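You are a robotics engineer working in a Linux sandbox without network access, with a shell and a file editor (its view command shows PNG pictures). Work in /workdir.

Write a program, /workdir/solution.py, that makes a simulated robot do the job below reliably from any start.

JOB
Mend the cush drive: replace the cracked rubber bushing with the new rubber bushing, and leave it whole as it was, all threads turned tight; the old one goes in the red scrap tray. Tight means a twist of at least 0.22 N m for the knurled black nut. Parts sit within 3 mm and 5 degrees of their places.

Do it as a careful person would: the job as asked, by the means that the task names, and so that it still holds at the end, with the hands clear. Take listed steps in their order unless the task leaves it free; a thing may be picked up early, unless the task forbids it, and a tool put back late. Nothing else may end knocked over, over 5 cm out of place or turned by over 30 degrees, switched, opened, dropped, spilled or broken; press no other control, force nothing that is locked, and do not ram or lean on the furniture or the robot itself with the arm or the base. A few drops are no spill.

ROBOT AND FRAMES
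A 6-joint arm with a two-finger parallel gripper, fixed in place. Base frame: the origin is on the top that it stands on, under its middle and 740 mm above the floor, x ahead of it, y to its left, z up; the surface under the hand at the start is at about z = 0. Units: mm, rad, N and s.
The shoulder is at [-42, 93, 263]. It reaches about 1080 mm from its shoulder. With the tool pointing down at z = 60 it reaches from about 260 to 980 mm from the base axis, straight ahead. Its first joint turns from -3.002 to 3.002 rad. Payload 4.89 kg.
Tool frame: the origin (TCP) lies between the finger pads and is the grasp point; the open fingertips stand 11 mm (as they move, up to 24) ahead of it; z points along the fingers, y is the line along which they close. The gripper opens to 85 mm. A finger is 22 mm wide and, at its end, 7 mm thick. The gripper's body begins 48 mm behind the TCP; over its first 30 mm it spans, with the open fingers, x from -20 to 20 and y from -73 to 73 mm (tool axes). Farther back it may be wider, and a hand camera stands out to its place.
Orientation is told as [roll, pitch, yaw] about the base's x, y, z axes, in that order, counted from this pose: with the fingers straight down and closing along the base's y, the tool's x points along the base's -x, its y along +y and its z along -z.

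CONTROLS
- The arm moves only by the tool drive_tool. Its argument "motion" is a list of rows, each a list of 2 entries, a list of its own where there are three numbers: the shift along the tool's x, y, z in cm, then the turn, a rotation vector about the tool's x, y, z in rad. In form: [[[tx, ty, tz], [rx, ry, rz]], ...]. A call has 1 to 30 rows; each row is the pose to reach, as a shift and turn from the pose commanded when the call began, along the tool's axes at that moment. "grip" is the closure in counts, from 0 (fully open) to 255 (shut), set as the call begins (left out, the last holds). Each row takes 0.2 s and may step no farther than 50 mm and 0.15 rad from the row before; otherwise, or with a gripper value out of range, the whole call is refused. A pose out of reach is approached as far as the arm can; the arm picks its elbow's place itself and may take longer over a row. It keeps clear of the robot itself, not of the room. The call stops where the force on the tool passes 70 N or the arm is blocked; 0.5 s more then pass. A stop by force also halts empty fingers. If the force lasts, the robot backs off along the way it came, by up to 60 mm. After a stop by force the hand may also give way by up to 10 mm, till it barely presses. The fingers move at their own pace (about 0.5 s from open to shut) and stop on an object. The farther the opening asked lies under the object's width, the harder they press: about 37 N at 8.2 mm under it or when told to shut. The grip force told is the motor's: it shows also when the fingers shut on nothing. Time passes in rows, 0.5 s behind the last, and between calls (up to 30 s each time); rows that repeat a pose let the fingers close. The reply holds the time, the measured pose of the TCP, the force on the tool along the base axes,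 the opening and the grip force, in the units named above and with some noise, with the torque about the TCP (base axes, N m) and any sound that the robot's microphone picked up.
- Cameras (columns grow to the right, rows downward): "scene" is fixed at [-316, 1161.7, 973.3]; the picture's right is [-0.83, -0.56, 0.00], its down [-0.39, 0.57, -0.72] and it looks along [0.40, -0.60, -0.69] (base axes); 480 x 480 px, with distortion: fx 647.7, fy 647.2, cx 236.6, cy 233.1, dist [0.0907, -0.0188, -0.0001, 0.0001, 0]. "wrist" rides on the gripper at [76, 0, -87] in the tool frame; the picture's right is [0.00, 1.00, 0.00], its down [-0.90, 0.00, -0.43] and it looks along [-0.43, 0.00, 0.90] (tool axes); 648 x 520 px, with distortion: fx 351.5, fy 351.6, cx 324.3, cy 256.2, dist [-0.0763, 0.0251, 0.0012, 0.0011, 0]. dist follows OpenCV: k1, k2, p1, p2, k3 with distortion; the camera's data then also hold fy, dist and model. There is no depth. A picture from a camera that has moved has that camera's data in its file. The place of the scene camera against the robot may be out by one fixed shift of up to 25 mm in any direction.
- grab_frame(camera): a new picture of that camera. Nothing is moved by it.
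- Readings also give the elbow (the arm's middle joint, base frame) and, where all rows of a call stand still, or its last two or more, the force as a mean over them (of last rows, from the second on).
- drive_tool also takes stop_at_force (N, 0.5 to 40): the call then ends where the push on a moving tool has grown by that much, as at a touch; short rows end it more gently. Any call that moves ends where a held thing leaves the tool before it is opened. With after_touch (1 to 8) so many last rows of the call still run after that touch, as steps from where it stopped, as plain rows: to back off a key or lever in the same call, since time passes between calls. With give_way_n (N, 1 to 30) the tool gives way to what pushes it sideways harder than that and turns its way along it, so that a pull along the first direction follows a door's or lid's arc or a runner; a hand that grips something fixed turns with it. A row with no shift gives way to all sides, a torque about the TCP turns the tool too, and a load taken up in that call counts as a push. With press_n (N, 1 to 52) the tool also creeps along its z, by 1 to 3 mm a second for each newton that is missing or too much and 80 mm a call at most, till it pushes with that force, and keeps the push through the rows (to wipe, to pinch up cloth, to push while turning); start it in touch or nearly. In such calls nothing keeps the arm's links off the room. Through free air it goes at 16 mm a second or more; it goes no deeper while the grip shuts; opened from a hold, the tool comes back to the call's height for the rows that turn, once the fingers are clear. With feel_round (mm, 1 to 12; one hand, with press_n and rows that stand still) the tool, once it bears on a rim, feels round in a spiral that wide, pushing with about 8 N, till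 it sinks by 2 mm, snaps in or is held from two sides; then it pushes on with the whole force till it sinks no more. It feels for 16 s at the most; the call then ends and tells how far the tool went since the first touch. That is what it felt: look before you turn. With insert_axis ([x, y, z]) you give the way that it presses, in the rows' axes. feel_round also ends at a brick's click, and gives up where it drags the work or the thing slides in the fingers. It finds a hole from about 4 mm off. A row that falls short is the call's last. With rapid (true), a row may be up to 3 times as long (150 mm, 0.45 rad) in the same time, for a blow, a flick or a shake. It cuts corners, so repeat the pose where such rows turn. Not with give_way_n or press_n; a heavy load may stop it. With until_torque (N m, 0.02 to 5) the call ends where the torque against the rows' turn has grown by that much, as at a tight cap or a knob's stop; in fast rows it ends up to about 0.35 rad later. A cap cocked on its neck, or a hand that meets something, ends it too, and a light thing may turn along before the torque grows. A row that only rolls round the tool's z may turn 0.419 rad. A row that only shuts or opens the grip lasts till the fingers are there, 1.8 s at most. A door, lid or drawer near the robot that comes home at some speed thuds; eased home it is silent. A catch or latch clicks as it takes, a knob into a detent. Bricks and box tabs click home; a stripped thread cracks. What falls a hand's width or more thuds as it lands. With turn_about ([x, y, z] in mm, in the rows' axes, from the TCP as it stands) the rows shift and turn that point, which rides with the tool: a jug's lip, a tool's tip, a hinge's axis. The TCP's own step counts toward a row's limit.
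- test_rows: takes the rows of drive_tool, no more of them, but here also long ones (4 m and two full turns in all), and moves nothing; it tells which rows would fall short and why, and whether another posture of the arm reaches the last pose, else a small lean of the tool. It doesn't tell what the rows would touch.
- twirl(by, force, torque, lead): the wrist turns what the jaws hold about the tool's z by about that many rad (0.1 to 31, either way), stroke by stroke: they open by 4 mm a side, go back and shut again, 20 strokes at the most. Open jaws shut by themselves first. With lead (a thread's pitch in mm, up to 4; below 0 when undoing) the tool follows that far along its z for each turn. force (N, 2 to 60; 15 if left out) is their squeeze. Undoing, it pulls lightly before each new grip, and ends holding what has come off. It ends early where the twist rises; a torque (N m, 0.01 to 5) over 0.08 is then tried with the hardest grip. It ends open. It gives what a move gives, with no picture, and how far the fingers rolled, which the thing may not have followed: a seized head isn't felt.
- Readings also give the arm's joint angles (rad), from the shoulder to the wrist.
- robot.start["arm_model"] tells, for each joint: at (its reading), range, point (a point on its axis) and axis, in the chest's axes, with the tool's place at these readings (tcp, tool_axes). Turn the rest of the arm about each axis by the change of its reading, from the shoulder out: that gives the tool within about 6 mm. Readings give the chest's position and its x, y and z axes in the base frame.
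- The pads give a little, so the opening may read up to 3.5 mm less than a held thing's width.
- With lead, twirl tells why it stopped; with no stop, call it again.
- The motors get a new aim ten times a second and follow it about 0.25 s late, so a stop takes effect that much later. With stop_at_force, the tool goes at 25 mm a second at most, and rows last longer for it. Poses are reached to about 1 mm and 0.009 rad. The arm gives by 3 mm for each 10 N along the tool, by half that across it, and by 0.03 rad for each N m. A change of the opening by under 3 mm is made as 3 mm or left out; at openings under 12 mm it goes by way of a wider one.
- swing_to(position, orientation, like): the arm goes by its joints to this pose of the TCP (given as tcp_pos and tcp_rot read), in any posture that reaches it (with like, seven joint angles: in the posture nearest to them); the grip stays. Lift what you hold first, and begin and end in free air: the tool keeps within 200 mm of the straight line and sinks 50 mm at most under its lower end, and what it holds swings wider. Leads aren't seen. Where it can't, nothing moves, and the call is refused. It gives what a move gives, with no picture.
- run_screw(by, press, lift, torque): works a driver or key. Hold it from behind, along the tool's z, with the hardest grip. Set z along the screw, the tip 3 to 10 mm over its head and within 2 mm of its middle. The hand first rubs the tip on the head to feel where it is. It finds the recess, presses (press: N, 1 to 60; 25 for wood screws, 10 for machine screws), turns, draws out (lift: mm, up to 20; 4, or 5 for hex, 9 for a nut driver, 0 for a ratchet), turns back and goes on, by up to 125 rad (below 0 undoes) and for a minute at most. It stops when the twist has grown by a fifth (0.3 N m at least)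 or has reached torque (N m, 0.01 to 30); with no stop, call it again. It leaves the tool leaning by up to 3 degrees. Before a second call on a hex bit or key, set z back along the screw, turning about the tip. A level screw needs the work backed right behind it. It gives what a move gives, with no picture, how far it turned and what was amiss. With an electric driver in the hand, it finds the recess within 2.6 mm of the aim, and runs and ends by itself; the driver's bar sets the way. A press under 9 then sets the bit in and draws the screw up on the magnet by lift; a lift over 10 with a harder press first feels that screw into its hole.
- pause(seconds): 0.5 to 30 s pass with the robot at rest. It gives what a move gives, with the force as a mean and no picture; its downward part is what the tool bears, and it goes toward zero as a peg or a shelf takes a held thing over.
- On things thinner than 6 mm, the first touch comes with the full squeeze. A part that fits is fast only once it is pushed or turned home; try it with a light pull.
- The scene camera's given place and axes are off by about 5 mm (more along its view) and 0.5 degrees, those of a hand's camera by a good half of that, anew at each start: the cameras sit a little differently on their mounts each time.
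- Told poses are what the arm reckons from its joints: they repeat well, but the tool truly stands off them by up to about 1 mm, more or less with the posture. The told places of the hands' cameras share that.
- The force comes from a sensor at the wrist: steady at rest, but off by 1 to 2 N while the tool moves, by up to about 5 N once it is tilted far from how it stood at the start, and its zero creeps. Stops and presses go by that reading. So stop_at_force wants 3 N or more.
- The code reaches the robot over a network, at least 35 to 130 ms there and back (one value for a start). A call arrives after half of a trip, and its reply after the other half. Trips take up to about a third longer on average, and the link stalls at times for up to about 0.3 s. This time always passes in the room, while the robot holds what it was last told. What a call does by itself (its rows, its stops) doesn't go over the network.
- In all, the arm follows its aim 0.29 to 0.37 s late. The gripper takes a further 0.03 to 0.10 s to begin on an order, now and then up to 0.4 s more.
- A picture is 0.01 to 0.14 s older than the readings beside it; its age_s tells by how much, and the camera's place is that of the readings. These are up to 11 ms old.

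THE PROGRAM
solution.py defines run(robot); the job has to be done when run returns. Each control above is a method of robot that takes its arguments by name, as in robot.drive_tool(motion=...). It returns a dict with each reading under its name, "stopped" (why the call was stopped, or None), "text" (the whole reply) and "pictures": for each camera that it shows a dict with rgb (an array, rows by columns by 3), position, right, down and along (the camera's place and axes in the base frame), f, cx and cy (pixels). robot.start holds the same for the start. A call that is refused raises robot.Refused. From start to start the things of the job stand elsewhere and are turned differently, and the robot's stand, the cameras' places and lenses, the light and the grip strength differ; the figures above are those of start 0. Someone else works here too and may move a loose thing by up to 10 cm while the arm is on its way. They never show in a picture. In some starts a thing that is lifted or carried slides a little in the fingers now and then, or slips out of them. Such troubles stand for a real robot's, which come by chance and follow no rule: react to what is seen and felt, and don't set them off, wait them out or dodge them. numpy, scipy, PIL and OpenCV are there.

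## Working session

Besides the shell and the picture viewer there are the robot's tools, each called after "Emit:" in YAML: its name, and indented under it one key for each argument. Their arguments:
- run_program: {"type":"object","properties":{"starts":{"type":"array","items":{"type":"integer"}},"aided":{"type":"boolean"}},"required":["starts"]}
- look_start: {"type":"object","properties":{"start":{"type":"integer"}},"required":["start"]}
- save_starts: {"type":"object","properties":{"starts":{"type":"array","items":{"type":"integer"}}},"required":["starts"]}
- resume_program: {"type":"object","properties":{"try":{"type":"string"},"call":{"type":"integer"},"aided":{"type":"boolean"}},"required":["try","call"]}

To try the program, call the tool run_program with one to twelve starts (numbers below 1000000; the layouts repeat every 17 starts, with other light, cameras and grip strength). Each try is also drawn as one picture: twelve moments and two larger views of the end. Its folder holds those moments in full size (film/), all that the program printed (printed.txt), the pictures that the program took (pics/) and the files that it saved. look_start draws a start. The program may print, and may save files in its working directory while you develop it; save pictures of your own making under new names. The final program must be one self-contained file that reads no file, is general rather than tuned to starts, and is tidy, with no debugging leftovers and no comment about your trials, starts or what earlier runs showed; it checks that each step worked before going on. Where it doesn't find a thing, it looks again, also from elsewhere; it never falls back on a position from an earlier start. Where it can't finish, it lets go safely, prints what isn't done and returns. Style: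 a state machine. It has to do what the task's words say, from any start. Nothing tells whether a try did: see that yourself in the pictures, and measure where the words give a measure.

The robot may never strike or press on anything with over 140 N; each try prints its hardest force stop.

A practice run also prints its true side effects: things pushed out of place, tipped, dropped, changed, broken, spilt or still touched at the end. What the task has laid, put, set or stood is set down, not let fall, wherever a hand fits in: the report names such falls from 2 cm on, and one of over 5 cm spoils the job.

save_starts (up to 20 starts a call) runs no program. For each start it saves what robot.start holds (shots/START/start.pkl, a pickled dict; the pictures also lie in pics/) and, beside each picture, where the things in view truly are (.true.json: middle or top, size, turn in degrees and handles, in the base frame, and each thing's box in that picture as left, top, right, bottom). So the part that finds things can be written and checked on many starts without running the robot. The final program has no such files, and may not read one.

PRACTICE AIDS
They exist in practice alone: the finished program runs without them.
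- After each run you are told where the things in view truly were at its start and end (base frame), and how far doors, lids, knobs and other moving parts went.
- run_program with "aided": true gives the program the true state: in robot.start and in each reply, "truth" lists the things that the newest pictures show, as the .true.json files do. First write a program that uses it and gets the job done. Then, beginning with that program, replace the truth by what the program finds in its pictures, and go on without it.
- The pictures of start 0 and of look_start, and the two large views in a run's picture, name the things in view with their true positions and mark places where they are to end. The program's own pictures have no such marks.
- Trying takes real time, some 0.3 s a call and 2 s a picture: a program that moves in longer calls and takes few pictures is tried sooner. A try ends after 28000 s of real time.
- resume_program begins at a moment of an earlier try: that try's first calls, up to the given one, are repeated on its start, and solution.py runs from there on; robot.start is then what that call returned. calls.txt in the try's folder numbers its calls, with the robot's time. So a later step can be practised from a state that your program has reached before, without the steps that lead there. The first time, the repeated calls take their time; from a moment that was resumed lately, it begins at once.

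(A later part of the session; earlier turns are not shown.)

```bash
cd /workdir && sed -n 430,840p src/e_job.py; cat src/z_tail.py
```

```text
            return 0.0
        turn = np.mean([wrap(self.drive_yaw - direction(side), QUARTER) for side in sides])
        print('dbg line up', len(sides), round(turn, 3))
        return turn if abs(turn) > 0.02 else 0.0

    # The states

    def find_drive(self):
        """Goes above what looks like the sprocket. If nothing does, the hand feels its way to other viewpoints."""
        arm = self.arm
        home, bearing = arm.position[:2], direction(arm.position[:2] - arm.pivot)
        vantages = [home] + [arm.pivot + 480 * heading(bearing + side) for side in (0, 0.7, -0.7)]
        for vantage in [None] + vantages:
            if vantage is None:
                views = [View(self.robot.start['pictures']['scene'])]
            else:
                arm.rise_to(500)
                arm.move(at_height(vantage, 500), stop_at_force=8)
                views = [arm.look(), View(self.robot.grab_frame(camera='scene')['pictures']['scene'])]
            guesses = [xy for view in views for xy in sprocket_places(view, (0, 0), 900, CARRIER.seat, 5)]
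            for guess in filter(arm.reaches, guesses):
                view = self.look_from(guess, LOOKOUT_HEIGHT, arm.yaw)
                for xy in sprocket_places(view, guess, 60, CARRIER.seat, 2):
                    pose = carrier_pose(view, xy, CARRIER.seat, slack=4.5)
                    if pose:
                        self.axle, self.drive_yaw = pose
                        return State.TRUE_CAMERA
        raise Trouble('the drive was not found')

    def true_camera(self):
        """Finds the drive's exact place, and the camera's on the hand, from views of the bolts from all sides."""
        arm = self.arm
        self.lookout = self.axle
        self.views = self.look_round()
        views = list(self.views)
        for wrist in (None, -1.0, 1.0, 2.8):
            if wrist is not None:
                views.append(self.look_from(self.lookout, 250, arm.yaw_for(self.lookout, wrist)))
            for _ in range(2):
                sightings = []
                for view in views:
                    view.remount(arm.camera_error)
                    for xy in sprocket_places(view, self.axle, 20, CARRIER.seat, 2)[:1]:
                        for bolt in find_bolts(view, xy, CARRIER.seat)[1].values():
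                            index = distance(bolt_places(xy, self.drive_yaw), bolt[:2]).argmin()
                            sightings.append((view, index, view.project(bolt)))
                arm.camera_error, self.axle, self.drive_yaw, miss = fit_camera(sightings, self.axle, self.drive_yaw)
            print('dbg calib', len(sightings), round(miss, 2))
            if len(sightings) >= 14 and miss < 0.7:
                return State.SURVEY
        raise Trouble('the pictures of the drive do not agree with each other')

    def survey(self):
        """Maps the bench, and notes where the parts are."""
        self.take_stock([view.remount(self.arm.camera_error) for view in self.views])
        self.views_before = self.views
        for part in self.parts:
            part.xy, part.foot, part.yaw = self.axle, part.shape.seat, self.drive_yaw
        seen = [sighting.xy for view in self.views for sighting in self.sightings(view, self.new, self.axle, 400)]
        if seen:
            self.new.place, self.new.xy = Place.BENCH, max(seen, key=lambda xy: np.sum(distance(seen, xy) < 6))
        return State.NEXT_MOVE

    def next_move(self):
        """Strikes off the present move if it is done, and else picks its next step from where the part is."""
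        part = self.part
        if part.place is self.goal:
            if len(self.moves) == 1:
                print('The cush drive is mended.')
                return State.DONE
            self.moves.pop(0)
            self.views_before, self.snags, self.misses = self.views, [], []
            return State.NEXT_MOVE
        if part.place is Place.HAND:
            return self.remedy or {Place.BENCH: State.PARK, Place.TRAY: State.SCRAP, Place.HOME: State.FIT}[self.goal]
        if part.tries > self.MOST_TRIES:
            return State.GIVE_UP
        if part is self.cracked and self.pocket is None:
            return State.FIND_CRACKED
        if part is self.cracked and self.tray is None:
            return State.FIND_TRAY
        if part.place in (Place.HOME, Place.PERCHED):
            return State.UNSCREW if part is self.nut else State.TAKE_OUT
        if part.place is Place.ASTRAY and part is self.carrier:
            return State.TAKE_BY_THE_PINS if part.stance is Stance.INVERTED else State.TAKE_LEANING
        if part.place in (Place.ASTRAY, Place.TRAY):
            return State.FISH_OUT
        return State.PICK_UP if part.place is Place.BENCH else State.SEARCH

    def find_cracked(self):
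        """Picks out the bushing whose rubber has gone brown."""
        pockets = bolt_places(self.axle, self.drive_yaw)
        views = self.views
        for margin in 0.2, 0.08:
            warmth = [np.median([face_tone(view, BUSHING, at_height(xy, BUSHING.seat))[0] for view in views])
                      for xy in pockets]
            print('dbg warmth', np.round(warmth, 2).tolist())
            second, first = np.sort(warmth)[-2:]
            if first > second + margin:
                self.pocket = self.cracked.xy = pockets[np.argmax(warmth)]
                return State.NEXT_MOVE
            views = [self.look_from(self.axle, 190, self.drive_yaw + turn) for turn in QUARTER * np.arange(4)]
        print('None of the bushings looks cracked.')
        return State.GIVE_UP

    def find_tray(self):
        for view in self.look_farther():
            self.tray = find_tray([view], self.axle, 600)
            if self.tray is not None:
                return State.NEXT_MOVE
        print('The scrap tray is nowhere to be seen.')
        return State.GIVE_UP

    def search(self):
        """Looks closely at all that might be the part: near its last place first, and then farther out."""
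        part, ruled_out = self.part, []
        for view in chain(self.views, self.look_farther()):
            for seen in self.sightings(view, part, part.xy, 600):
                if all(distance(seen.xy, xy) > 30 for xy in ruled_out):
                    if self.look_into(seen.xy):
                        return State.NEXT_MOVE
                    ruled_out.append(seen.xy)
        part.tries += self.MOST_TRIES // 2
        raise Trouble('it is nowhere to be seen within reach')

    def unscrew(self):
        arm, nut = self.arm, self.nut
        arm.open_to(NUT.opening)
        arm.go(self.axle, OVER_THE_DRIVE, arm.yaw_for(self.axle, STROKE / 2))
        self.hover(arm.yaw)
        self.grasp()
        self.nut_is_tight = False
        for stroke in range(15):
            if stroke:
                self.regrip(STROKE / 2)
            arm.roll(-STROKE, PITCH * STROKE / TURN)
            nut.foot += PITCH * STROKE / TURN
            if nut.foot > NUT.seat + 8.5 and not self.pull_test():
                self.lift_out(AXLE_TOP + 4 - self.held_foot, 12)
                return State.NEXT_MOVE
        raise Trouble('it does not come off')

    def take_out(self):
        arm, part = self.arm, self.part
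        if part is self.carrier and part.place is Place.PERCHED:
            poses = filter(None, (carrier_pose(view, self.axle, part.foot) for view in self.views))
            part.yaw += next((wrap(yaw - part.yaw, QUARTER) for _, yaw in poses), 0.0)
        arm.open_to(part.shape.opening - 2 * (part.shape is BUSHING))
        arm.go(self.seat, OVER_THE_DRIVE, self.seat_yaw())
        self.hover(arm.yaw)
        self.grasp()
        self.lift_out(part.shape.entry + 4 - part.foot, 40)
        return State.NEXT_MOVE

    def pick_up(self):
        arm, part = self.arm, self.part
        arm.open_to(part.shape.opening + 2)
        if not self.inspect(part.xy):
            raise Trouble('it is not where it was')
        if part.stance is not Stance.UPRIGHT:
            return State.TAKE_ASLANT
        if part is not self.carrier and self.pick_yaw(part.xy)[1] > CRAMPED:
            return State.FISH_OUT
        self.hover(arm.yaw + wrap(part.yaw - arm.yaw, QUARTER) * (part is self.carrier))
        foot, share = match_edges(arm.look(), part.shape, at_height(part.xy, 0), 6)
        print('dbg hover', round(share, 2), foot[:2] - part.xy)
        if share < 0.3 or distance(foot[:2], part.xy) > 3:
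            raise Trouble('it has been moved')
        self.grasp()
        part.place = Place.HAND
        return State.NEXT_MOVE

    def fish_out(self):
        """Takes a part however it lies, leaning the hand if need be."""
        arm, part = self.arm, self.part
        opening, z = 2 * part.shape.radius + 20, part.foot + FINGERTIPS
        ways = []
        for lean, shift in product((0, 0.25, -0.25, 0.5, -0.5), (0, 4, -4, 8, -8)):
            yaw, crowding = self.roomiest(part.xy, EVERY_WAY, opening, [(0, lean)], z, shift)
            ways.append((crowding + (4 * lean) ** 2 + shift ** 2 / 32, yaw, lean, shift))
        _, yaw, lean, shift = min(ways)
        print('dbg fish', np.round(min(ways), 2).tolist())
        xy = part.xy + (shift + PINCH * np.sin(lean)) * heading(yaw)
        arm.open_to(opening)
        arm.go(xy, OVER_THE_DRIVE, yaw)
        arm.move(arm.aim, lean=lean)
        if arm.feel(arm.position[2] - z + 10, 6, gently=26):
            arm.roll(0, 3.5)
        self.note_snags()
        self.shut_on_anyhow()
        if z < POCKET_RIM and distance(part.xy, self.axle) < HUB_RADIUS + part.shape.radius + 6:
            arm.feel(12, 12, way=unit(at_height(unit(part.xy - self.axle), 0.3)))
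        self.lift_out(60 if lean else 30, 15)
        return self.by_way_of_the_bench()

    def take_leaning(self):
        """Takes the carrier by its hub from where it leans, with the hand leaning likewise."""
        arm, (hub, axis) = self.arm, self.leaning
        yaws = EVERY_WAY[(abs(heading(EVERY_WAY + QUARTER) @ axis[:2]) < 0.4) & (heading(EVERY_WAY) @ axis[:2] > -0.25)]
        banks, wrists = abs(heading(yaws + QUARTER) @ axis[:2]), abs(arm.wrist_for(hub + 200 * axis, yaws))
        yaw = yaws[np.argmin(banks + 3 * np.maximum(wrists - 2, 0))]
        arm.open_to(CARRIER.opening - 2)
        arm.go(hub[:2] + 90 * axis[:2], max(OVER_THE_DRIVE, hub[2] + 100), yaw)
        for back in 90, 55, 32:
            along, across = heading(yaw + np.array([0, QUARTER])) @ axis[:2]
            arm.move(hub + back * axis, lean=np.arctan2(along, axis[2]), bank=-np.arcsin(across),
                     turn=wrap(yaw - arm.yaw))
            if back > 32:
                hub, axis = self.look_again_at_the_carrier()
        arm.feel(32 + CARRIER.height - CARRIER.grip, 4, gently=12, way=-axis)
        if not arm.shut_on(CARRIER.width):
            raise Trouble('the fingers missed it')
        self.hang = CARRIER.grip + 3
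        arm.feel(20, 25, way=axis)
        self.lift_out(max(CARRIER.way[0][1] + self.hang - arm.position[2], 20), 25)
        arm.move(arm.aim)
        return self.by_way_of_the_bench()

    def take_by_the_pins(self):
        """Takes the inverted carrier by two pins: aslant if there is room, and else straight, just to move it."""
        arm, (top, axis) = self.arm, self.leaning
        arm.open_to(85)
        arm.go(top[:2] + 60 * axis[:2], top[2] + 140, arm.yaw)
        top, axis = self.look_again_at_the_carrier()
        frame = pins_frame(self.leaning_views, top, axis)
        ways = []
        for turn, aslant in product(QUARTER * np.arange(4), (True, False)):
            tcp = top + frame.apply(at_height(-33 * heading(turn), -2))
            bank, lean, yaw = (frame * Rotation.from_euler('yz', [PINS_LEAN * aslant, turn])).as_euler('xyz')
            _, crowding = self.roomiest(tcp[:2], np.array([yaw]), 85, [(0, lean)], tcp[2], -PINCH * np.sin(lean))
            ways.append((crowding - 3 * aslant + 10 * bank ** 2, bank, lean, yaw, aslant, *tcp))
        _, bank, lean, yaw, aslant, *tcp = min(ways)
        print('dbg pins', np.round(sorted(ways), 2).tolist())
        arm.go((tcp + 70 * axis)[:2], max(OVER_THE_DRIVE, tcp[2] + 70), yaw)
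        arm.move(tcp + 70 * axis, lean=lean, bank=bank, turn=wrap(yaw - arm.yaw))
        if arm.feel(86, 5, gently=26, way=-axis):
            arm.feel(7, 20, way=axis)
        if not arm.shut_on(PIN_SPAN):
            raise Trouble('the fingers missed it')
        self.hang, self.remedy = 112, State.ROLL_OVER if aslant else State.MOVE_INVERTED
        self.lift_out(90, 25)
        return State.NEXT_MOVE

    def by_way_of_the_bench(self):
        """Has a part that sits anyhow in the fingers set down first, if it is to be fitted."""
        if self.goal is Place.HOME:
            self.moves.insert(0, (self.part, Place.BENCH))
        return State.NEXT_MOVE

    def take_aslant(self):
        """Takes a part that is not upright with the hand leaning. If that won't do, it is laid down handier first."""
        arm, part, shape = self.arm, self.part, self.part.shape
        lying, opening = part.stance is Stance.LYING, shape.opening + 4
        yaws = part.yaw + (np.array([0] if shape is NUT else [0, np.pi]) if lying else EVERY_WAY)
        yaw, crowding = self.roomiest(part.xy, yaws, opening, [(0, TAKING_LEAN)])
        print('dbg take', round(crowding, 2))
        if crowding > CRAMPED:
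            return State.FISH_OUT
        middle = at_height(part.xy, shape.radius if lying else shape.height / 2)
        tcp = middle - PINCH * tool_axes(0, TAKING_LEAN, yaw)[:, 2]
        tcp[2] = max(tcp[2], FINGERTIPS + 3)
        arm.open_to(opening)
        arm.go(part.xy, 150, yaw)
        arm.move(tcp + [0, 0, 90], lean=TAKING_LEAN)
        self.reach_down(tcp[2], 6)
        if self.shut_on_anyhow():
            self.middle, self.remedy = (middle - arm.position) @ arm.axes, State.TIP_OVER
        self.lift_out(45, 15)
        return self.by_way_of_the_bench()

    def tip_over(self):
        """Sets the held part down with the hand leaning the other way, which turns it towards upright."""
        arm, part, lying = self.arm, self.part, self.part.stance is Stance.LYING
        lean = TAKING_LEAN + (1.16 if lying else 1.52)
        arm.move(arm.position + [0, 0, 20])
        spot, yaw = self.free_spot(arm.width + 24, [(0, lean)] + [(0, TAKING_LEAN)] * (not lying))
        print('dbg leave', round(self.roomiest(spot, np.array([yaw]), arm.width + 24, [(0, lean)])[1], 2), 'wrist', round(arm.wrist_for(spot, yaw), 1))
        self.carry(spot, 66, yaw)
        arm.move(at_height(spot, 100) - tool_axes(0, lean, yaw) @ self.middle, lean=lean)
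        self.touch_down(spot, 100, part.shape.radius + 17 - (arm.axes @ self.middle)[2])
        part.stance, self.held_yaw = Stance.UPRIGHT if lying else Stance.LYING, 0.0
        self.let_go(spread=16)
        self.withdraw()
        return State.REVIEW

    def roll_over(self):
        """Stands the carrier on its rim, and rolls it on that till it is sure to settle on its pins."""
        arm, (first, last) = self.arm, ROLLING_LEANS
        arm.move(arm.position + [0, 0, 20])
        spot, yaw = self.free_spot(85, [(0, last)], z=50, shift=60)
        self.carry(spot - 50 * heading(yaw), 60, yaw)
        arm.move(arm.aim, lean=first)
        self.touch_down(spot, 90, self.hang + 15)
        arc = np.linspace(arm.aim, arm.aim + at_height(70 * heading(yaw), 0), 26)[1:]
        arm.move(*arc, lean=last, press_n=6, insert_axis=list(-arm.axes[2]))
        self.let_go(spread=16, way=at_height(90 * heading(yaw), -10))
        self.withdraw()
        return State.REVIEW

    def move_inverted(self):
        """Puts the inverted carrier where it can be taken aslant."""
        self.arm.move(self.arm.position + [0, 0, 20])
        spot, yaw = self.free_spot(85, [(0, 0), (0, PINS_LEAN)], z=38, shift=-22)
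        self.carry(spot - 33 * heading(yaw), 60, yaw)
        self.touch_down(spot, 150, self.hang)
        self.let_go(spread=16)
        return State.REVIEW

    def park(self):
        """Sets the held part down; a lying one in such a way that it can be taken aslant."""
        lying = self.part.stance is Stance.LYING and self.part is not self.carrier
        self.set_down(*self.free_spot(self.part.shape.opening, [(0, 0)] + [(self.held_yaw, TAKING_LEAN)] * lying), 0)
        return State.REVIEW

    def scrap(self):
        self.set_down(self.tray.mean(0), self.arm.yaw, 4)
        return State.REVIEW

    def fit(self):
        """Lowers the held part onto its seat. If it catches, it is twisted and then felt round under a light push."""
        arm, part, shape = self.arm, self.part, self.part.shape
        self.carry(self.seat, shape.entry + 9, self.seat_yaw())
        turn = self.line_up_carrier() if part is self.carrier else 0.0
        arm.move(at_height(self.seat, shape.entry + self.hang + 9), turn=turn)
        for remedy in (None, 'twist', 'twist', 'feel round'):
            if remedy == 'feel round':
                arm.roll(0, hold=2, press_n=12, feel_round=4)
            elif remedy == 'twist' and part is not self.carrier:
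                angles = np.copysign([0, 0.15, 0.3, 0.45, 0.6, 0.45, 0.3, 0.15, 0], -arm.wrist)
                arm.drive([(np.zeros(3), [0, 0, angle]) for angle in angles], press_n=8)
            if self.held_foot > shape.home:
                arm.feel(self.held_foot - shape.seat + 4, 10 if part is self.carrier else 5, gently=12)
            if self.held_foot < shape.home:
                break
        else:
            if part is not self.nut:
                raise Trouble('it does not go home')
        if part is self.nut:
            return State.START_THREAD
        self.let_go(spread=10)
        if shape is BUSHING:
            arm.open_to(0)
            arm.feel(arm.position[2] - (shape.seat + shape.height + FINGERTIPS - 6), 12, gently=12)
        return State.REVIEW

    def start_thread(self):
        """Turns the nut under a light push till the thread holds it."""
        arm = self.arm
        for attempt in range(3):
            if attempt:
                arm.roll(-STROKE, press_n=3)
            arm.roll(STROKE, press_n=5)
            arm.roll(0, 1.5)
            if self.pull_test():
                self.nut.place = Place.PERCHED
                return State.TIGHTEN
        raise Trouble('it does not take the thread')

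    def tighten(self):
        """Runs the nut down in a grip that slips before it strains, and then draws it tight."""
        arm = self.arm
        arm.open_to(NUT.opening)
        arm.move(at_height(self.axle, NUT.seat + NUT.grip + 7))
        for _ in range(12):
            self.regrip(-STROKE / 2, lightly=True)
            if arm.roll(STROKE, -PITCH * STROKE / TURN, until_torque=0.12) and self.peak_twist() > TIGHT + 0.06:
                self.nut_is_tight = True
                self.let_go()
                return State.REVIEW
        raise Trouble('it does not come tight')

    def review(self):
        self.part.tries += 1
        self.remedy = None
        self.take_stock(self.look_round())
        if self.seat is not None:
            self.locate()
        return State.NEXT_MOVE

    def withdraw(self):
        """Opens the fingers a little and rises till the hand is upright and clear of the drive."""
        arm = self.arm
        arm.open_to(arm.width + 8)
        with suppress(Trouble):
            arm.move(arm.position + [0, 0, 40], lean=arm.lean, bank=arm.bank)
        arm.move(at_height(arm.position[:2], max(arm.position[2], OVER_THE_DRIVE)))

    def recover(self):
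        """Backs out. A part that is still in the hand and did not fit is set down, to be taken afresh."""
        arm, part = self.arm, self.part
        if not (arm.holding and part.place is Place.HAND):
            self.withdraw()
            return State.REVIEW
        arm.feel(-40, 40)
        arm.move(arm.position + [0, 0, 20])
        return self.by_way_of_the_bench()

    def give_up(self):
        for part, goal in self.moves:
            print(f'Not done: the {part.name} was to be {goal.value}, and is {part.place.value}.')
        if self.arm.holding and self.part.place is Place.HAND:
            self.arm.feel(self.held_foot + 10, 5)
        self.withdraw()
        return State.DONE


def run(robot):
    Job(robot).run()
```

```bash
cd /workdir && grep -h "dbg lag" runs/055*/printed.txt | head -40; cat /tmp/p8.py; ls runs/055_start8; grep -n "slipped\|out of reach" runs/055*/printed.txt
```

```text
# practice experiment: the carrier is let fall at the hub's edge again and again
_N = [0]
def _exp_fit(job):
    arm, part, rng = job.arm, job.part, job.arm.robot.rng
    side = direction(arm.position[:2] - job.axle); side += wrap(job.drive_yaw - side, QUARTER) * (rng.random() < .5)
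    r, foot = rng.uniform(79, 86), rng.uniform(128, 140)
    xy = job.axle + r * heading(side)
    job.carry(xy, foot, job.seat_yaw() if rng.random() < .5 else arm.yaw)
    arm.open_to(60); arm.roll(0, hold=4); part.place = Place.LOST
    job.withdraw(); job.robot.pause(seconds=3)
    _N[0] += 1; part.tries = 0; job.snags = []
    st = job.review()
    seen = [t for l in open('log.jsonl').readlines()[-6:] for t in _json.loads(l)['truth'] if t['name'] == _NAMES[part.name]]
    print('dbg EXP', part.name, 'side', round(np.degrees(side)), 'r', round(r), seen and (round(distance(seen[-1]['centre'][:2], job.axle)), seen[-1]['centre'][2], seen[-1]['tilt']))
    return State.DONE if _N[0] >= 6 else st
_init = Job.__init__
def _exp_init(job, robot):
    _init(job, robot); job.moves = [(job.nut, Place.BENCH), (job.collar, Place.BENCH), (job.carrier, Place.BENCH), (job.carrier, Place.HOME)]
Job.__init__, Job.fit, Job.MOST_TRIES = _exp_init, _exp_fit, 14
calls.txt
film
film.png
log.jsonl
moves.jsonl
pics
printed.txt
solution.py
state_100.txt
state_129.txt
state_138.txt
state_168.txt
state_17.txt
state_174.txt
state_204.txt
state_210.txt
state_240.txt
state_246.txt
state_284.txt
state_292.txt
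state_322.txt
state_339.txt
state_372.txt
state_378.txt
state_416.txt
state_424.txt
state_455.txt
state_461.txt
state_496.txt
state_505.txt
state_536.txt
state_545.txt
state_69.txt
trace.txt
runs/055_start10/printed.txt:1:PARK (nut): the part slipped out of the fingers
runs/055_start10/printed.txt:3:TAKE_BY_THE_PINS (sprocket carrier): the part slipped out of the fingers
runs/055_start8/printed.txt:1:TAKE_BY_THE_PINS (sprocket carrier): the part slipped out of the fingers
runs/055_start8/printed.txt:2:TAKE_BY_THE_PINS (sprocket carrier): the part slipped out of the fingers
runs/055_start8/printed.txt:3:ROLL_OVER (sprocket carrier): a pose was out of reach
```

```bash
cd /workdir && grep -n -A22 "== TAKE_BY_THE_PINS" runs/055_start8/trace.txt | cut -c1-200 | head -150
```

```text
238:== TAKE_BY_THE_PINS sprocket carrier (after call 174)
239-  175 t280.3 2r {'grip': 0} p[571.9,-182.4,339.8] r[-0.002,-0.003,-2.688] q2.1 F[-0.46,-0.04,-0.29] T-0.01 w85.2  
240-  176 t282.4 7r  p[590.1,-174.6,179.0] r[-0.002,-0.003,-2.688] q2.1 F[-0.3,0.2,0.1] T-0.01 w85.2  
241-  177 PIC ([594.0, -173.0, 21.0], 125.0, 180)
242-dbg leaning 0.087 0.066 [ 594.1 -172.7   39.6] 1.7 60 centre [ 593.8 -173.2   18.6]
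243-dbg pins [[-2.86, -0.02, -0.77, 0.62, 1.0, 566.93, -191.53, 38.46], [-2.23, -0.04, -0.81, -0.94, 1.0, 575.24, -145.62, 37.14], [0.0, -0.01, 0.03, 0.61, 0.0, 566.93, -191.53, 38.46], [0.05, 0.03, 0
244-  178 t283.8 2r  p[589.9,-174.7,183.9] r[-0.002,-0.003,-2.688] q2.1 F[-0.5,-0.1,-0.2] T-0.01 w85.2  
245-  179 t286.5 10r  p[589.9,-174.6,183.7] r[-0.002,0.003,0.661] q-1.2 F[-0.4,0.4,-0.4] T-0.01 w85.2  
246-  180 t287.6 2r  p[567.7,-189.8,184.6] r[-0.002,0.0,0.618] q-1.2 F[0.0,0.4,-0.1] T-0.01 w85.2  
247-  181 t289.7 7r  p[567.9,-189.9,108.1] r[-0.014,-0.772,0.618] q-1.6 F[0.7,2.3,-0.7] T-0.13 w85.2  
248-  182 t294.8 15r {'stop_at_force': 5} p[566.4,-191.8,32.3] r[-0.011,-0.77,0.616] q-1.6 F[0.6,2.2,-0.8] T-0.1 w85.2 TOUCH 
249-  183 t295.9 1r {'stop_at_force': 20} p[566.3,-191.6,39.6] r[-0.012,-0.772,0.618] q-1.6 F[0.5,2.3,-1.0] T-0.13 w85.2  
250-  184 t297.9 2r {'grip': 255} p[566.7,-191.8,39.8] r[-0.014,-0.771,0.616] q-1.6 F[0.51,1.98,-0.54] T-0.21 w71.2  
251-  185 t300.4 2r {'stop_at_force': 25} p[566.6,-191.9,90.7] r[-0.019,-0.775,0.62] q-1.6 F[0.7,2.4,-1.2] T-0.15 w1.6 stopped in row 2: the held thing left the tool; the commanded pose is now the mea
252-TAKE_BY_THE_PINS (sprocket carrier): the part slipped out of the fingers
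253-== RECOVER sprocket carrier (after call 185)
254-  186 t301.7 2r {'grip': 226} p[566.6,-191.9,90.9] r[-0.019,-0.775,0.62] q-1.6 F[0.62,2.22,-1.24] T-0.16 w10.0  
255-  187 t302.9 2r  p[566.5,-191.9,130.6] r[-0.019,-0.775,0.62] q-1.6 F[1.1,2.0,-1.4] T-0.09 w10.0  
256-  188 t305.0 7r  p[566.2,-191.7,183.6] r[0.002,0.0,0.62] q-1.2 F[-0.2,-0.1,0.0] T-0.01 w10.0  
257-== REVIEW sprocket carrier (after call 188)
258-  189 t306.7 2r {'grip': 0} p[566.5,-191.8,183.8] r[0.002,0.0,0.62] q-1.2 F[-0.29,-0.07,-0.07] T-0.01 w84.8  
259-  190 t307.8 2r  p[566.3,-191.5,215.2] r[0.002,0.0,0.62] q-1.2 F[-0.2,0.3,0.0] T-0.03 w85.2  
260-  191 t309.5 5r  p[566.4,-191.6,215.2] r[0.002,0.0,1.985] q-2.6 F[-0.2,0.1,-0.4] T-0.02 w85.2  
--
286:== TAKE_BY_THE_PINS sprocket carrier (after call 210)
287-  211 t333.6 2r {'grip': 0} p[572.1,-188.2,339.6] r[0.0,0.0,-2.697] q2.1 F[-0.04,-0.31,0.08] T-0.02 w85.2  
288-  212 t335.8 7r  p[589.2,-172.9,178.4] r[0.0,0.0,-2.697] q2.1 F[-0.3,0.3,0.3] T0.0 w84.8  
289-  213 PIC
290-dbg leaning 0.091 0.068 [ 590.5 -173.2   39.5] 1.4 48 centre [ 590.2 -173.6   18.5]
291-dbg pins [[-2.92, -0.01, -0.78, 0.56, 1.0, 562.37, -190.47, 38.25], [-2.16, -0.03, -0.81, -1.0, 1.0, 573.25, -145.1, 37.25], [0.0, -0.01, 0.02, 0.55, 0.0, 562.37, -190.47, 38.25], [0.02, 0.02, 0.0
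292-  214 t337.1 2r  p[589.3,-172.7,183.8] r[-0.002,0.0,-2.697] q2.1 F[-0.4,0.0,-0.4] T-0.01 w85.2  
293-  215 t339.8 10r  p[589.4,-172.7,183.7] r[0.0,-0.002,0.611] q-1.2 F[-0.2,0.1,-0.2] T-0.01 w85.2  
294-  216 t340.9 2r  p[563.6,-189.0,183.6] r[0.0,-0.001,0.559] q-1.2 F[-0.3,0.0,-0.3] T-0.01 w85.2  
295-  217 t343.1 7r  p[563.6,-189.5,108.0] r[-0.012,-0.777,0.56] q-1.5 F[0.8,2.4,-0.6] T-0.15 w84.8  
296-  218 t348.1 15r {'stop_at_force': 5} p[562.3,-190.8,33.0] r[-0.009,-0.777,0.56] q-1.5 F[0.3,2.1,-0.3] T-0.09 w85.2 TOUCH 
297-  219 t349.1 1r {'stop_at_force': 20} p[562.5,-190.8,40.1] r[-0.011,-0.777,0.56] q-1.5 F[0.5,2.4,-1.0] T-0.18 w85.2  
298-  220 t351.1 2r {'grip': 255} p[562.3,-190.7,40.0] r[-0.009,-0.777,0.558] q-1.5 F[0.43,2.32,-0.74] T-0.12 w71.2  
299-  221 t355.7 2r {'stop_at_force': 25} p[562.2,-190.8,130.4] r[-0.014,-0.778,0.562] q-1.5 F[0.0,2.2,-1.4] T-0.18 w0.0 stopped in row 2: the held thing left the tool; the commanded pose is now the m
300-TAKE_BY_THE_PINS (sprocket carrier): the part slipped out of the fingers
301-== RECOVER sprocket carrier (after call 221)
302-  222 t357.0 2r {'grip': 231} p[562.3,-190.9,130.5] r[-0.014,-0.777,0.562] q-1.5 F[0.43,1.98,-1.13] T-0.13 w7.9  
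303-  223 t358.1 2r  p[562.2,-190.5,170.7] r[-0.014,-0.777,0.562] q-1.5 F[0.7,2.1,-1.1] T-0.13 w7.9  
304-  224 t360.3 7r  p[562.0,-190.5,184.2] r[0.0,-0.004,0.561] q-1.2 F[0.0,-0.4,0.0] T-0.03 w7.9  
305-== REVIEW sprocket carrier (after call 224)
306-  225 t361.8 2r {'grip': 0} p[562.0,-190.5,184.1] r[0.0,-0.004,0.561] q-1.2 F[-0.13,-0.4,-0.04] T-0.02 w85.2  
307-  226 t362.9 2r  p[561.7,-190.3,214.9] r[0.0,-0.004,0.561] q-1.2 F[0.0,-0.1,-0.2] T-0.02 w85.2  
308-  227 t364.6 5r  p[561.8,-190.4,214.7] r[0.002,-0.003,1.983] q-2.6 F[-0.4,0.4,-0.3] T-0.04 w85.2  
--
334:== TAKE_BY_THE_PINS sprocket carrier (after call 246)
335-  247 t388.6 2r {'grip': 0} p[553.4,-176.1,339.5] r[0.0,0.003,-2.702] q2.1 F[-0.43,-0.29,0.16] T-0.01 w85.2  
336-  248 t390.8 7r  p[570.5,-165.4,178.4] r[0.0,0.003,-2.702] q2.1 F[-0.3,0.1,0.2] T-0.01 w85.2  
337-  249 PIC ([574.0, -165.0, 21.0], 92.0, 180)
338-dbg leaning 0.091 0.071 [ 574.3 -165.2   41.6] 1.7 -21 centre [ 573.7 -165.    20.6]
339-dbg pins [[-2.99, 0.02, -0.77, 0.04, 1.0, 541.31, -166.75, 40.5], [-2.98, 0.04, -0.81, 1.59, 1.0, 575.85, -198.12, 39.24], [0.01, 0.01, 0.03, 0.05, 0.0, 541.31, -166.75, 40.5], [0.01, 0.03, -0.01,
340-  250 t392.1 2r  p[570.4,-165.3,183.9] r[0.0,0.003,-2.702] q2.1 F[-0.4,0.0,-0.3] T-0.02 w85.2  
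341-  251 t394.4 8r  p[570.5,-165.2,183.7] r[0.002,0.003,0.068] q-0.6 F[-0.5,0.2,-0.2] T-0.02 w85.2  
342-  252 t395.6 2r  p[543.4,-167.9,183.5] r[0.002,0.002,0.04] q-0.6 F[0.0,-0.4,0.0] T0.0 w85.2  
343-  253 t397.7 7r  p[542.7,-167.2,110.8] r[0.019,-0.773,0.031] q-0.8 F[1.3,0.7,-0.2] T-0.03 w85.2  
344-  254 t402.9 15r {'stop_at_force': 5} p[540.9,-167.3,32.9] r[0.019,-0.774,0.03] q-0.8 F[1.0,0.2,0.0] T-0.02 w85.2 TOUCH 
345-  255 t403.9 1r {'stop_at_force': 20} p[541.1,-167.1,40.2] r[0.019,-0.774,0.03] q-0.8 F[1.4,0.7,-0.6] T-0.04 w85.2  
346-  256 t405.3 2r {'grip': 255} p[540.9,-166.8,40.4] r[0.021,-0.774,0.03] q-0.8 F[1.06,0.97,0.1] T-0.04 w71.5  
347-  257 t409.7 2r {'stop_at_force': 25} p[541.1,-166.2,129.7] r[0.01,-0.771,0.037] q-0.8 F[1.4,0.8,-5.4] T-0.07 w71.2  
348--- sprocket carrier HAND INVERTED [ 572.9 -165.1] foot 0.0 yaw 60 goal HOME tries 5 (after call 257)
349-== ROLL_OVER sprocket carrier (after call 257)
350-  258 t411.8 7r  p[540.8,-165.8,149.8] r[0.0,-0.003,0.038] q-0.6 F[-0.2,0.1,-5.2] T-0.02 w71.2  
351-  259 t416.2 18r  p[555.2,-389.1,166.0] r[-0.002,0.0,-0.244] q-0.6 F[-0.2,0.0,-5.0] T-0.01 w71.2  
352-  260 t420.5 18r  p[569.6,-613.7,172.9] r[-0.002,0.002,-0.405] q-0.6 F[-0.5,0.1,-5.4] T-0.04 w71.2  
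353-  261 t422.3 5r  p[569.6,-613.7,172.3] r[0.002,0.002,1.077] q-2.1 F[-0.1,-0.1,-5.2] T-0.02 w71.2  
354-  262 t423.6 3r  p[570.0,-613.6,173.2] r[0.002,0.25,1.077] q-2.1 F[0.1,-1.2,-5.0] T-0.04 w71.2  
355-  263 t427.4 15r {'stop_at_force': 4} p[569.5,-614.0,108.3] r[0.002,0.25,1.077] q-2.1 F[-0.2,-1.4,-1.8] T-0.02 w71.2 TOUCH 
356-  264 t433.3 26r {'press_n': 6,'insert_axis': [np.float64(-0.2474039592545229),np.float64(-0.0019378235515383618),np.float64(0.9689104838864471)]} p[596.2,-563.4,87.8] r[-0.011,1.049,1.066] q-2.0 
--
504:== TAKE_BY_THE_PINS sprocket carrier (after call 378)
505-  379 t590.0 2r {'grip': 0} p[565.8,-498.1,340.6] r[0.001,-0.001,-3.066] q2.1 F[-0.04,-0.2,-0.1] T-0.01 w85.2  
506-  380 t591.7 5r  p[573.9,-517.8,186.2] r[0.001,-0.001,-3.066] q2.1 F[-0.5,-0.3,0.4] T0.01 w85.2  
507-  381 PIC ([577.0, -512.0, 23.0], 120.0, 175)
508-dbg leaning 0.103 0.083 [ 579.4 -514.2   44.5] 5.9 -41 centre [ 577.7 -512.7   23.6]
509-dbg pins [[-0.47, 0.14, -0.76, 0.43, 1.0, 550.76, -530.72, 43.55], [0.1, -0.1, -0.03, -2.61, 0.0, 607.66, -497.34, 41.42], [0.27, -0.03, 0.1, -1.04, 0.0, 562.68, -485.65, 45.71], [0.95, 0.1, 0.03,
510-  382 t594.6 10r  p[574.2,-517.6,186.1] r[-0.004,0.0,0.468] q-1.4 F[-0.3,-0.3,0.4] T0.0 w85.2  
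511-  383 t595.8 2r  p[555.8,-536.0,183.8] r[-0.004,0.0,0.433] q-1.4 F[-0.1,0.2,0.1] T-0.01 w85.2  
512-  384 t597.9 7r  p[556.1,-536.0,113.3] r[0.134,-0.763,0.433] q-1.8 F[0.6,2.0,-0.6] T-0.1 w85.2  
513-  385 t603.3 15r {'stop_at_force': 5} p[549.3,-530.7,34.1] r[0.134,-0.761,0.433] q-1.8 F[0.5,1.0,-0.6] T-0.1 w85.2 TOUCH 
514-  386 t604.4 1r {'stop_at_force': 20} p[549.8,-530.3,41.5] r[0.134,-0.761,0.433] q-1.8 F[0.2,2.2,-0.8] T-0.16 w85.2  
515-  387 t605.7 2r {'grip': 255} p[550.4,-530.8,41.9] r[0.136,-0.761,0.431] q-1.8 F[-0.39,1.3,-0.66] T-0.21 w71.2  
516-  388 t610.0 2r {'stop_at_force': 25} p[550.4,-530.7,131.4] r[0.14,-0.763,0.429] q-1.8 F[0.7,1.9,-5.9] T-0.11 w71.2  
517--- sprocket carrier HAND INVERTED [ 576.4 -514.1] foot 0.0 yaw 233 goal HOME tries 1 (after call 388)
518-== ROLL_OVER sprocket carrier (after call 388)
519-  389 t612.1 7r  p[550.2,-530.8,151.6] r[0.005,-0.003,0.426] q-1.4 F[-0.5,-0.3,-4.8] T-0.01 w71.2  
520-  390 t616.6 18r  p[524.1,-340.5,235.0] r[0.002,0.0,0.571] q-1.4 F[-0.7,-0.3,-5.1] T0.0 w71.2  
521-  391 t620.9 18r  p[496.9,-151.3,172.0] r[0.0,0.0,0.81] q-1.4 F[-0.4,-0.5,-5.4] T-0.01 w71.2  
522-  392 t622.8 6r  p[496.8,-151.3,172.5] r[-0.002,0.0,-0.88] q0.3 F[-0.6,-0.1,-4.9] T0.0 w71.2  
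523-  393 t624.2 3r  p[497.7,-151.6,172.7] r[-0.003,0.251,-0.878] q0.2 F[-0.8,0.2,-5.1] T-0.04 w71.2  
524-  394 t627.8 15r {'stop_at_force': 4} p[497.1,-151.2,109.4] r[-0.003,0.253,-0.878] q0.2 F[-1.1,0.9,-2.8] T-0.03 w71.2 TOUCH 
525-  395 t633.7 26r {'press_n': 6,'insert_axis': [np.float64(-0.2503095788425693),np.float64(0.0029044931957863673),np.float64(0.9681614941005097)]} p[531.0,-192.2,81.5] r[0.0,1.049,-0.876] q0.1 F[1.
526-  396 t635.5 2r {'grip': 0} p[530.9,-192.1,81.3] r[0.0,1.047,-0.876] q0.1 F[0.81,2.31,-4.47] T0.23 w84.8  
```

```bash
cd /workdir && sed -n 349,372p runs/055_start8/trace.txt | sed 's/np.float64//g' | cut -c1-330; for s in 0 14; do echo "--- $s"; grep -n "dbg EXP" runs/055_start$s/trace.txt; done; cat runs/055_start0/printed.txt | head; cat dev.py
```

```text
== ROLL_OVER sprocket carrier (after call 257)
  258 t411.8 7r  p[540.8,-165.8,149.8] r[0.0,-0.003,0.038] q-0.6 F[-0.2,0.1,-5.2] T-0.02 w71.2  
  259 t416.2 18r  p[555.2,-389.1,166.0] r[-0.002,0.0,-0.244] q-0.6 F[-0.2,0.0,-5.0] T-0.01 w71.2  
  260 t420.5 18r  p[569.6,-613.7,172.9] r[-0.002,0.002,-0.405] q-0.6 F[-0.5,0.1,-5.4] T-0.04 w71.2  
  261 t422.3 5r  p[569.6,-613.7,172.3] r[0.002,0.002,1.077] q-2.1 F[-0.1,-0.1,-5.2] T-0.02 w71.2  
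  262 t423.6 3r  p[570.0,-613.6,173.2] r[0.002,0.25,1.077] q-2.1 F[0.1,-1.2,-5.0] T-0.04 w71.2  
  263 t427.4 15r {'stop_at_force': 4} p[569.5,-614.0,108.3] r[0.002,0.25,1.077] q-2.1 F[-0.2,-1.4,-1.8] T-0.02 w71.2 TOUCH 
  264 t433.3 26r {'press_n': 6,'insert_axis': [(-0.2474039592545229),(-0.0019378235515383618),(0.9689104838864471)]} p[596.2,-563.4,87.8] r[-0.011,1.049,1.066] q-2.0 F[3.1,-2.1,-2.6] T-0.4 w71.2  
  265 t434.6 2r {'grip': 0} p[596.5,-563.1,87.6] r[-0.012,1.049,1.064] q-2.0 F[3.14,-1.8,-0.93] T-0.41 w85.2  
  266 t435.6 3r  p[600.5,-555.1,86.1] r[-0.011,1.049,1.067] q-2.0 F[2.8,-2.5,0.0] T-0.45 w84.8  ["out of reach,approached as far as the arm can: row 1 (row 1: the arm would meet the robot's body; short by 36.0 mm and 0.0 rad)"]
ROLL_OVER (sprocket carrier): a pose was out of reach
== RECOVER sprocket carrier (after call 266)
  267 t436.7 2r {'grip': 0} p[600.7,-555.0,86.0] r[-0.011,1.049,1.067] q-2.0 F[2.69,-2.54,-0.02] T-0.46 w84.8  
  268 t437.6 2r  p[600.6,-555.2,95.2] r[-0.011,1.049,1.067] q-2.0 F[2.7,-2.7,0.0] T-0.47 w84.8  ["out of reach,approached as far as the arm can: row 1 (row 1: the arm would meet the robot's body; short by 31.0 mm and 0.0 rad)"]
  269 t440.4 10r  p[601.3,-554.7,183.9] r[0.003,-0.002,1.064] q-2.0 F[-0.6,-0.1,-0.4] T-0.02 w84.8  
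== REVIEW sprocket carrier (after call 269)
  270 t441.5 2r {'grip': 0} p[601.2,-554.8,183.8] r[0.003,0.0,1.064] q-2.0 F[-0.43,0.08,-0.29] T-0.02 w84.8  
  271 t442.6 2r  p[601.0,-554.6,214.4] r[0.003,0.0,1.064] q-2.0 F[-0.2,-0.3,0.0] T-0.02 w84.8  
  272 t444.8 7r  p[422.4,-356.3,215.1] r[0.002,0.007,1.553] q-2.6 F[0.0,-0.2,-0.1] T0.0 w84.8  
  273 PIC ([596.0, -570.0, 21.0], 152.0, 0)
  274 t447.0 7r  p[422.2,-356.4,214.9] r[0.002,0.002,-0.538] q-0.5 F[-0.2,-0.1,-0.2] T-0.01 w84.8  
  275 PIC ([596.0, -570.0, 21.0], 152.0, 0)
  276 t449.1 7r  p[422.2,-356.5,214.9] r[-0.003,-0.005,-2.644] q1.6 F[-0.2,-0.1,0.2] T-0.02 w84.8  
  277 PIC ([596.0, -570.0, 21.0], 152.0, 0)
--- 0
231:dbg EXP sprocket carrier side -180 r 80 (91, 44.0, 36)
336:dbg EXP sprocket carrier side -180 r 80 (227, 21.0, 180)
443:dbg EXP sprocket carrier side -127 r 82 (88, 42.0, 46)
545:dbg EXP sprocket carrier side 180 r 84 (209, 21.0, 0)
597:dbg EXP sprocket carrier side 170 r 79 (278, 21.0, 180)
704:dbg EXP sprocket carrier side -180 r 81 (206, 21.0, 180)
--- 14
221:dbg EXP sprocket carrier side 135 r 80 (212, 21.0, 180)
328:dbg EXP sprocket carrier side 135 r 79 (256, 21.0, 180)
434:dbg EXP sprocket carrier side -135 r 82 (136, 25.0, 7)
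537:dbg EXP sprocket carrier side 130 r 81 (1387, -719.0, 0)


# ======== development wrapper ========
import json as _json, pickle as _pickle, base64 as _b64, zlib as _zlib, time as _time, traceback as _tb
np.set_printoptions(precision=1, suppress=True, linewidth=200)
_STOP_AT = None
_RESUME = None
_DROP = None
#CONFIG
_TRACE = open('trace.txt', 'w')
_print = print


def _trace(*a):
    _print(*a, file=_TRACE, flush=True)


def print(*a):
    _trace(*a)
    if str(a[0]).split(' ')[0] != 'dbg': _print(*a)


_NAMES = {'nut': 'knurled black nut', 'collar': 'axle collar', 'sprocket carrier': 'gold sprocket carrier',
          'cracked bushing': 'cracked rubber bushing', 'new bushing': 'new rubber bushing'}


class _Spy:
    def __init__(s, robot):
        s.r = robot; s.start = robot.start; s.Refused = robot.Refused; s.n = _RESUME[0] if _RESUME else 0
        s.job = None; s.state = ''; s.last = robot.start; s.log = open('log.jsonl', 'w'); s.moves = open('moves.jsonl', 'w')
        s.rng = np.random.default_rng(int(np.asarray(robot.start['pictures']['wrist']['rgb'])[::40, ::40].sum()) + (_DROP or {}).get('seed', 0)) if robot.start.get('pictures') and 'wrist' in robot.start['pictures'] else np.random.default_rng(1)
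        s.drop_in = None; s.drops = 0

    def raw(s, **kw):
        s.n += 1
        return s.r.drive_tool(**kw)

    def inject(s, kw):
        """Test rig for the recovery: lets the part fall somewhere on its way."""
        j = s.job
        if s.drop_in is None or not j.arm.holding or set(kw) != {'motion'}: return None
        P = np.array([[0, 0, 0]] + [m[0] for m in kw['motion']]) * 10
        D = np.cumsum(np.linalg.norm(np.diff(P, axis=0), axis=1))
        if D[-1] < s.drop_in:
            s.drop_in -= D[-1]; return None
        k = int(np.searchsorted(D, s.drop_in)); f = (D[k] - s.drop_in) / max(np.linalg.norm(P[k + 1] - P[k]), 1e-6)
        last = [((P[k + 1] * (1 - f) + P[k] * f) / 10).tolist(), kw['motion'][k][1]]
        r = s.raw(motion=kw['motion'][:k] + [last, last])
        near = distance(r['tcp_pos'][:2], j.axle) < 110
        tilt = s.rng.uniform(0, 0.9) * (j.part is not j.carrier) * (r['tcp_pos'][2] > (170 if near else 70)) * (s.rng.random() < _DROP.get('tilt', .7))
        rows = [[[0, 0, 0], [0, float(a), 0]] for a in np.linspace(0, tilt, 8)[1:]]
        if tilt: s.raw(motion=rows)
        s.raw(motion=[[[0, 0, 0], [0, 0, 0]]] * 3, grip=closure(r['width'] + 8))
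        if tilt: s.raw(motion=[[m[0], [0, -m[1][1], 0]] for m in rows])
        r = dict(s.raw(motion=[[[0, 0, 0], [0, 0, 0]]], grip=255)); r['stopped'] = 'rig'
        s.drop_in = None; s.drops += 1
        print(f"RIG dropped {j.part.name} at r{distance(r['tcp_pos'][:2], j.axle):.0f} foot{r['tcp_pos'][2] - j.hang:.0f} tilt{tilt:.2f}")
        return r

    def __getattr__(s, name):
        def call(**kw):
            r = s.inject(kw) if name == 'drive_tool' and _DROP else None
            if r is None:
                s.n += 1
                r = getattr(s.r, name)(**kw)
            j = s.job
            if name == 'grab_frame':
                T = r.get('truth', [])
                s.log.write(_json.dumps(dict(n=s.n, state=s.state, part=j.part.name, goal=j.goal.name, cam=kw['camera'],
                    tcp=list(s.last['tcp_pos']), rot=list(s.last['tcp_rot']), width=s.last['width'], err=list(j.arm.camera_error),
                    off=list(j.arm.camera_offset), hang=j.hang, axle=None if j.axle is None else list(j.axle), yaw=j.drive_yaw,
                    pocket=None if j.pocket is None else list(j.pocket), moves=len(j.moves), truth=T), default=float) + '\n')
                s.log.flush()
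                me = [t for t in T if t['name'] == _NAMES[j.part.name]]
                _trace(f'  {s.n} PIC', *[(t['centre'], t['yaw'], t['tilt']) for t in me])
            else:
                s.last = r
                s.moves.write(_json.dumps(dict(n=s.n, state=s.state, part=j.part.name, tcp=r['tcp_pos'], rot=r['tcp_rot'], w=r['width'], held=j.arm.holding,
                    truth={t['name']: [t['centre'], t['yaw'], t['tilt']] for t in r.get('truth', []) if 'centre' in t}), default=float) + '\n'); s.moves.flush()
                extra = [l[:230] for l in r['text'].split('\n') if not l.startswith(('chest', 'elbow', 'joint', 'clock', 'tcp_', 'contact_f', 'mean f', 'torque', 'width', 'finger_f', 'stopped in row', 'stops so far'))]
                st = r['stopped']
                st = '' if not st else 'TOUCH' if 'changed by as much' in st else 'TORQUE' if 'torque grew' in st else st
                o = {k: v for k, v in kw.items() if k != 'motion'}
                _trace(f"  {s.n} t{r['clock']} {len(kw.get('motion', []))}r {o or ''} p{r['tcp_pos']} r{r['tcp_rot']} q{r['joint angles'][-1]:.1f} F{r.get('mean force', r['contact_force'])} T{r['torque'][2]} w{r['width']} {st} {extra or ''}".replace(', ', ','))
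            return r
        return call


_drive0 = Arm.drive
def _drive1(arm, rows, **o):
    aim, ax = arm.aim + arm.aim_axes @ rows[-1][0], arm.aim_axes @ Rotation.from_rotvec(rows[-1][1]).as_matrix()
    stop = _drive0(arm, rows, **o)
    d, a = distance(aim, arm.position), Rotation.from_matrix(ax.T @ arm.axes).magnitude()
    if not stop and 'press_n' not in o and (d > 3 or a > 0.03): _trace('dbg lag', round(d, 1), round(a, 3))
    return stop
Arm.drive = _drive1


def run(robot):
    spy = _Spy(robot)
    if _RESUME:
        job = Job.__new__(Job); job.__dict__, armdict = _load(_RESUME[1]); state = State.NEXT_MOVE
        job.robot = spy; job.arm = Arm.__new__(Arm); job.arm.__dict__ = armdict; job.arm.robot = spy
        if 'tcp_pos' in robot.start: job.arm.reply = robot.start
        spy.last = job.arm.reply; spy.job = job
        job.take_stock(job.look_round()); job.views_before = job.views
    else:
        job = Job(spy); state = State.FIND_DRIVE
    spy.job = job
    for st in State:
        name = st.name.lower()
        if hasattr(job, name):
            def wrapped(f=getattr(job, name), st=st):
                p = job.part
                if st is State.NEXT_MOVE:
                    if not job.arm.holding: open(f'state_{spy.n}.txt', 'w').write(_dump(job))
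                    _trace(f'-- {p.name} {p.place.name} {p.stance.name} {p.xy} foot {p.foot:.1f} yaw {np.degrees(p.yaw):.0f} goal {job.goal.name} tries {p.tries} (after call {spy.n})')
                else:
                    spy.state = st.name
                    _trace(f'== {st.name} {p.name} (after call {spy.n})')
                    if _STOP_AT and st.name == _STOP_AT: return State.DONE
                    spy.drop_in = None
                    if _DROP and st.name in ('PARK', 'SCRAP', 'FIT') and spy.drops < _DROP['n'] and p.tries < 10 and spy.rng.random() < _DROP['p'].get(p.name, 0):
                        spy.drop_in = spy.rng.uniform(5, 230) + (100 if st.name == 'FIT' and p is not job.new else 0)
                t0 = _time.process_time()
                out = f()
                if _time.process_time() - t0 > 6: _trace('dbg cpu', round(_time.process_time() - t0, 1))
                if st is State.SURVEY:
                    _trace('axle', job.axle.round(2).tolist(), 'yaw', round(np.degrees(job.drive_yaw), 2), 'cam', job.arm.camera_error[:3], job.arm.camera_error[3:] * 1000, 'tray', None if job.tray is None else job.tray.mean(0), 'new', job.new.xy)
                return out
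            setattr(job, name, wrapped)
    try:
        job.run(state)
    except Exception:
        print(_tb.format_exc())


def _dump(job):
    def enc(v):
        if isinstance(v, Part): return ('P', job.parts.index(v))
        if isinstance(v, Place): return ('L', v.name)
        if isinstance(v, (list, tuple)): return ('l' if isinstance(v, list) else 't', [enc(x) for x in v])
        if isinstance(v, (View, Bench)): return ('v', None)
        return ('v', v)
    parts = [{k: (x.name if isinstance(x, Enum) else [NUT, COLLAR, CARRIER, BUSHING].index(x) if isinstance(x, Shape) else x) for k, x in p.__dict__.items()} for p in job.parts]
    d = {k: enc(v) for k, v in job.__dict__.items() if k not in ('robot', 'arm') and not callable(v)}
    arm = {k: v for k, v in job.arm.__dict__.items() if k != 'robot'}
    arm['reply'] = {k: v for k, v in arm['reply'].items() if k not in ('pictures', 'truth')}
    return _b64.b64encode(_zlib.compress(_pickle.dumps((parts, d, arm)))).decode()


def _load(text):
    parts, d, arm = _pickle.loads(_zlib.decompress(_b64.b64decode(text)))
    P = [Part(**{**p, 'shape': [NUT, COLLAR, CARRIER, BUSHING][p['shape']], 'place': Place[p['place']], 'stance': Stance[p['stance']]}) for p in parts]
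    def dec(e):
        k, v = e
        if k == 'P': return P[v]
        if k == 'L': return Place[v]
        if k in 'lt': return (list if k == 'l' else tuple)(dec(x) for x in v)
        return v
    return {k: dec(v) for k, v in d.items()}, arm
```

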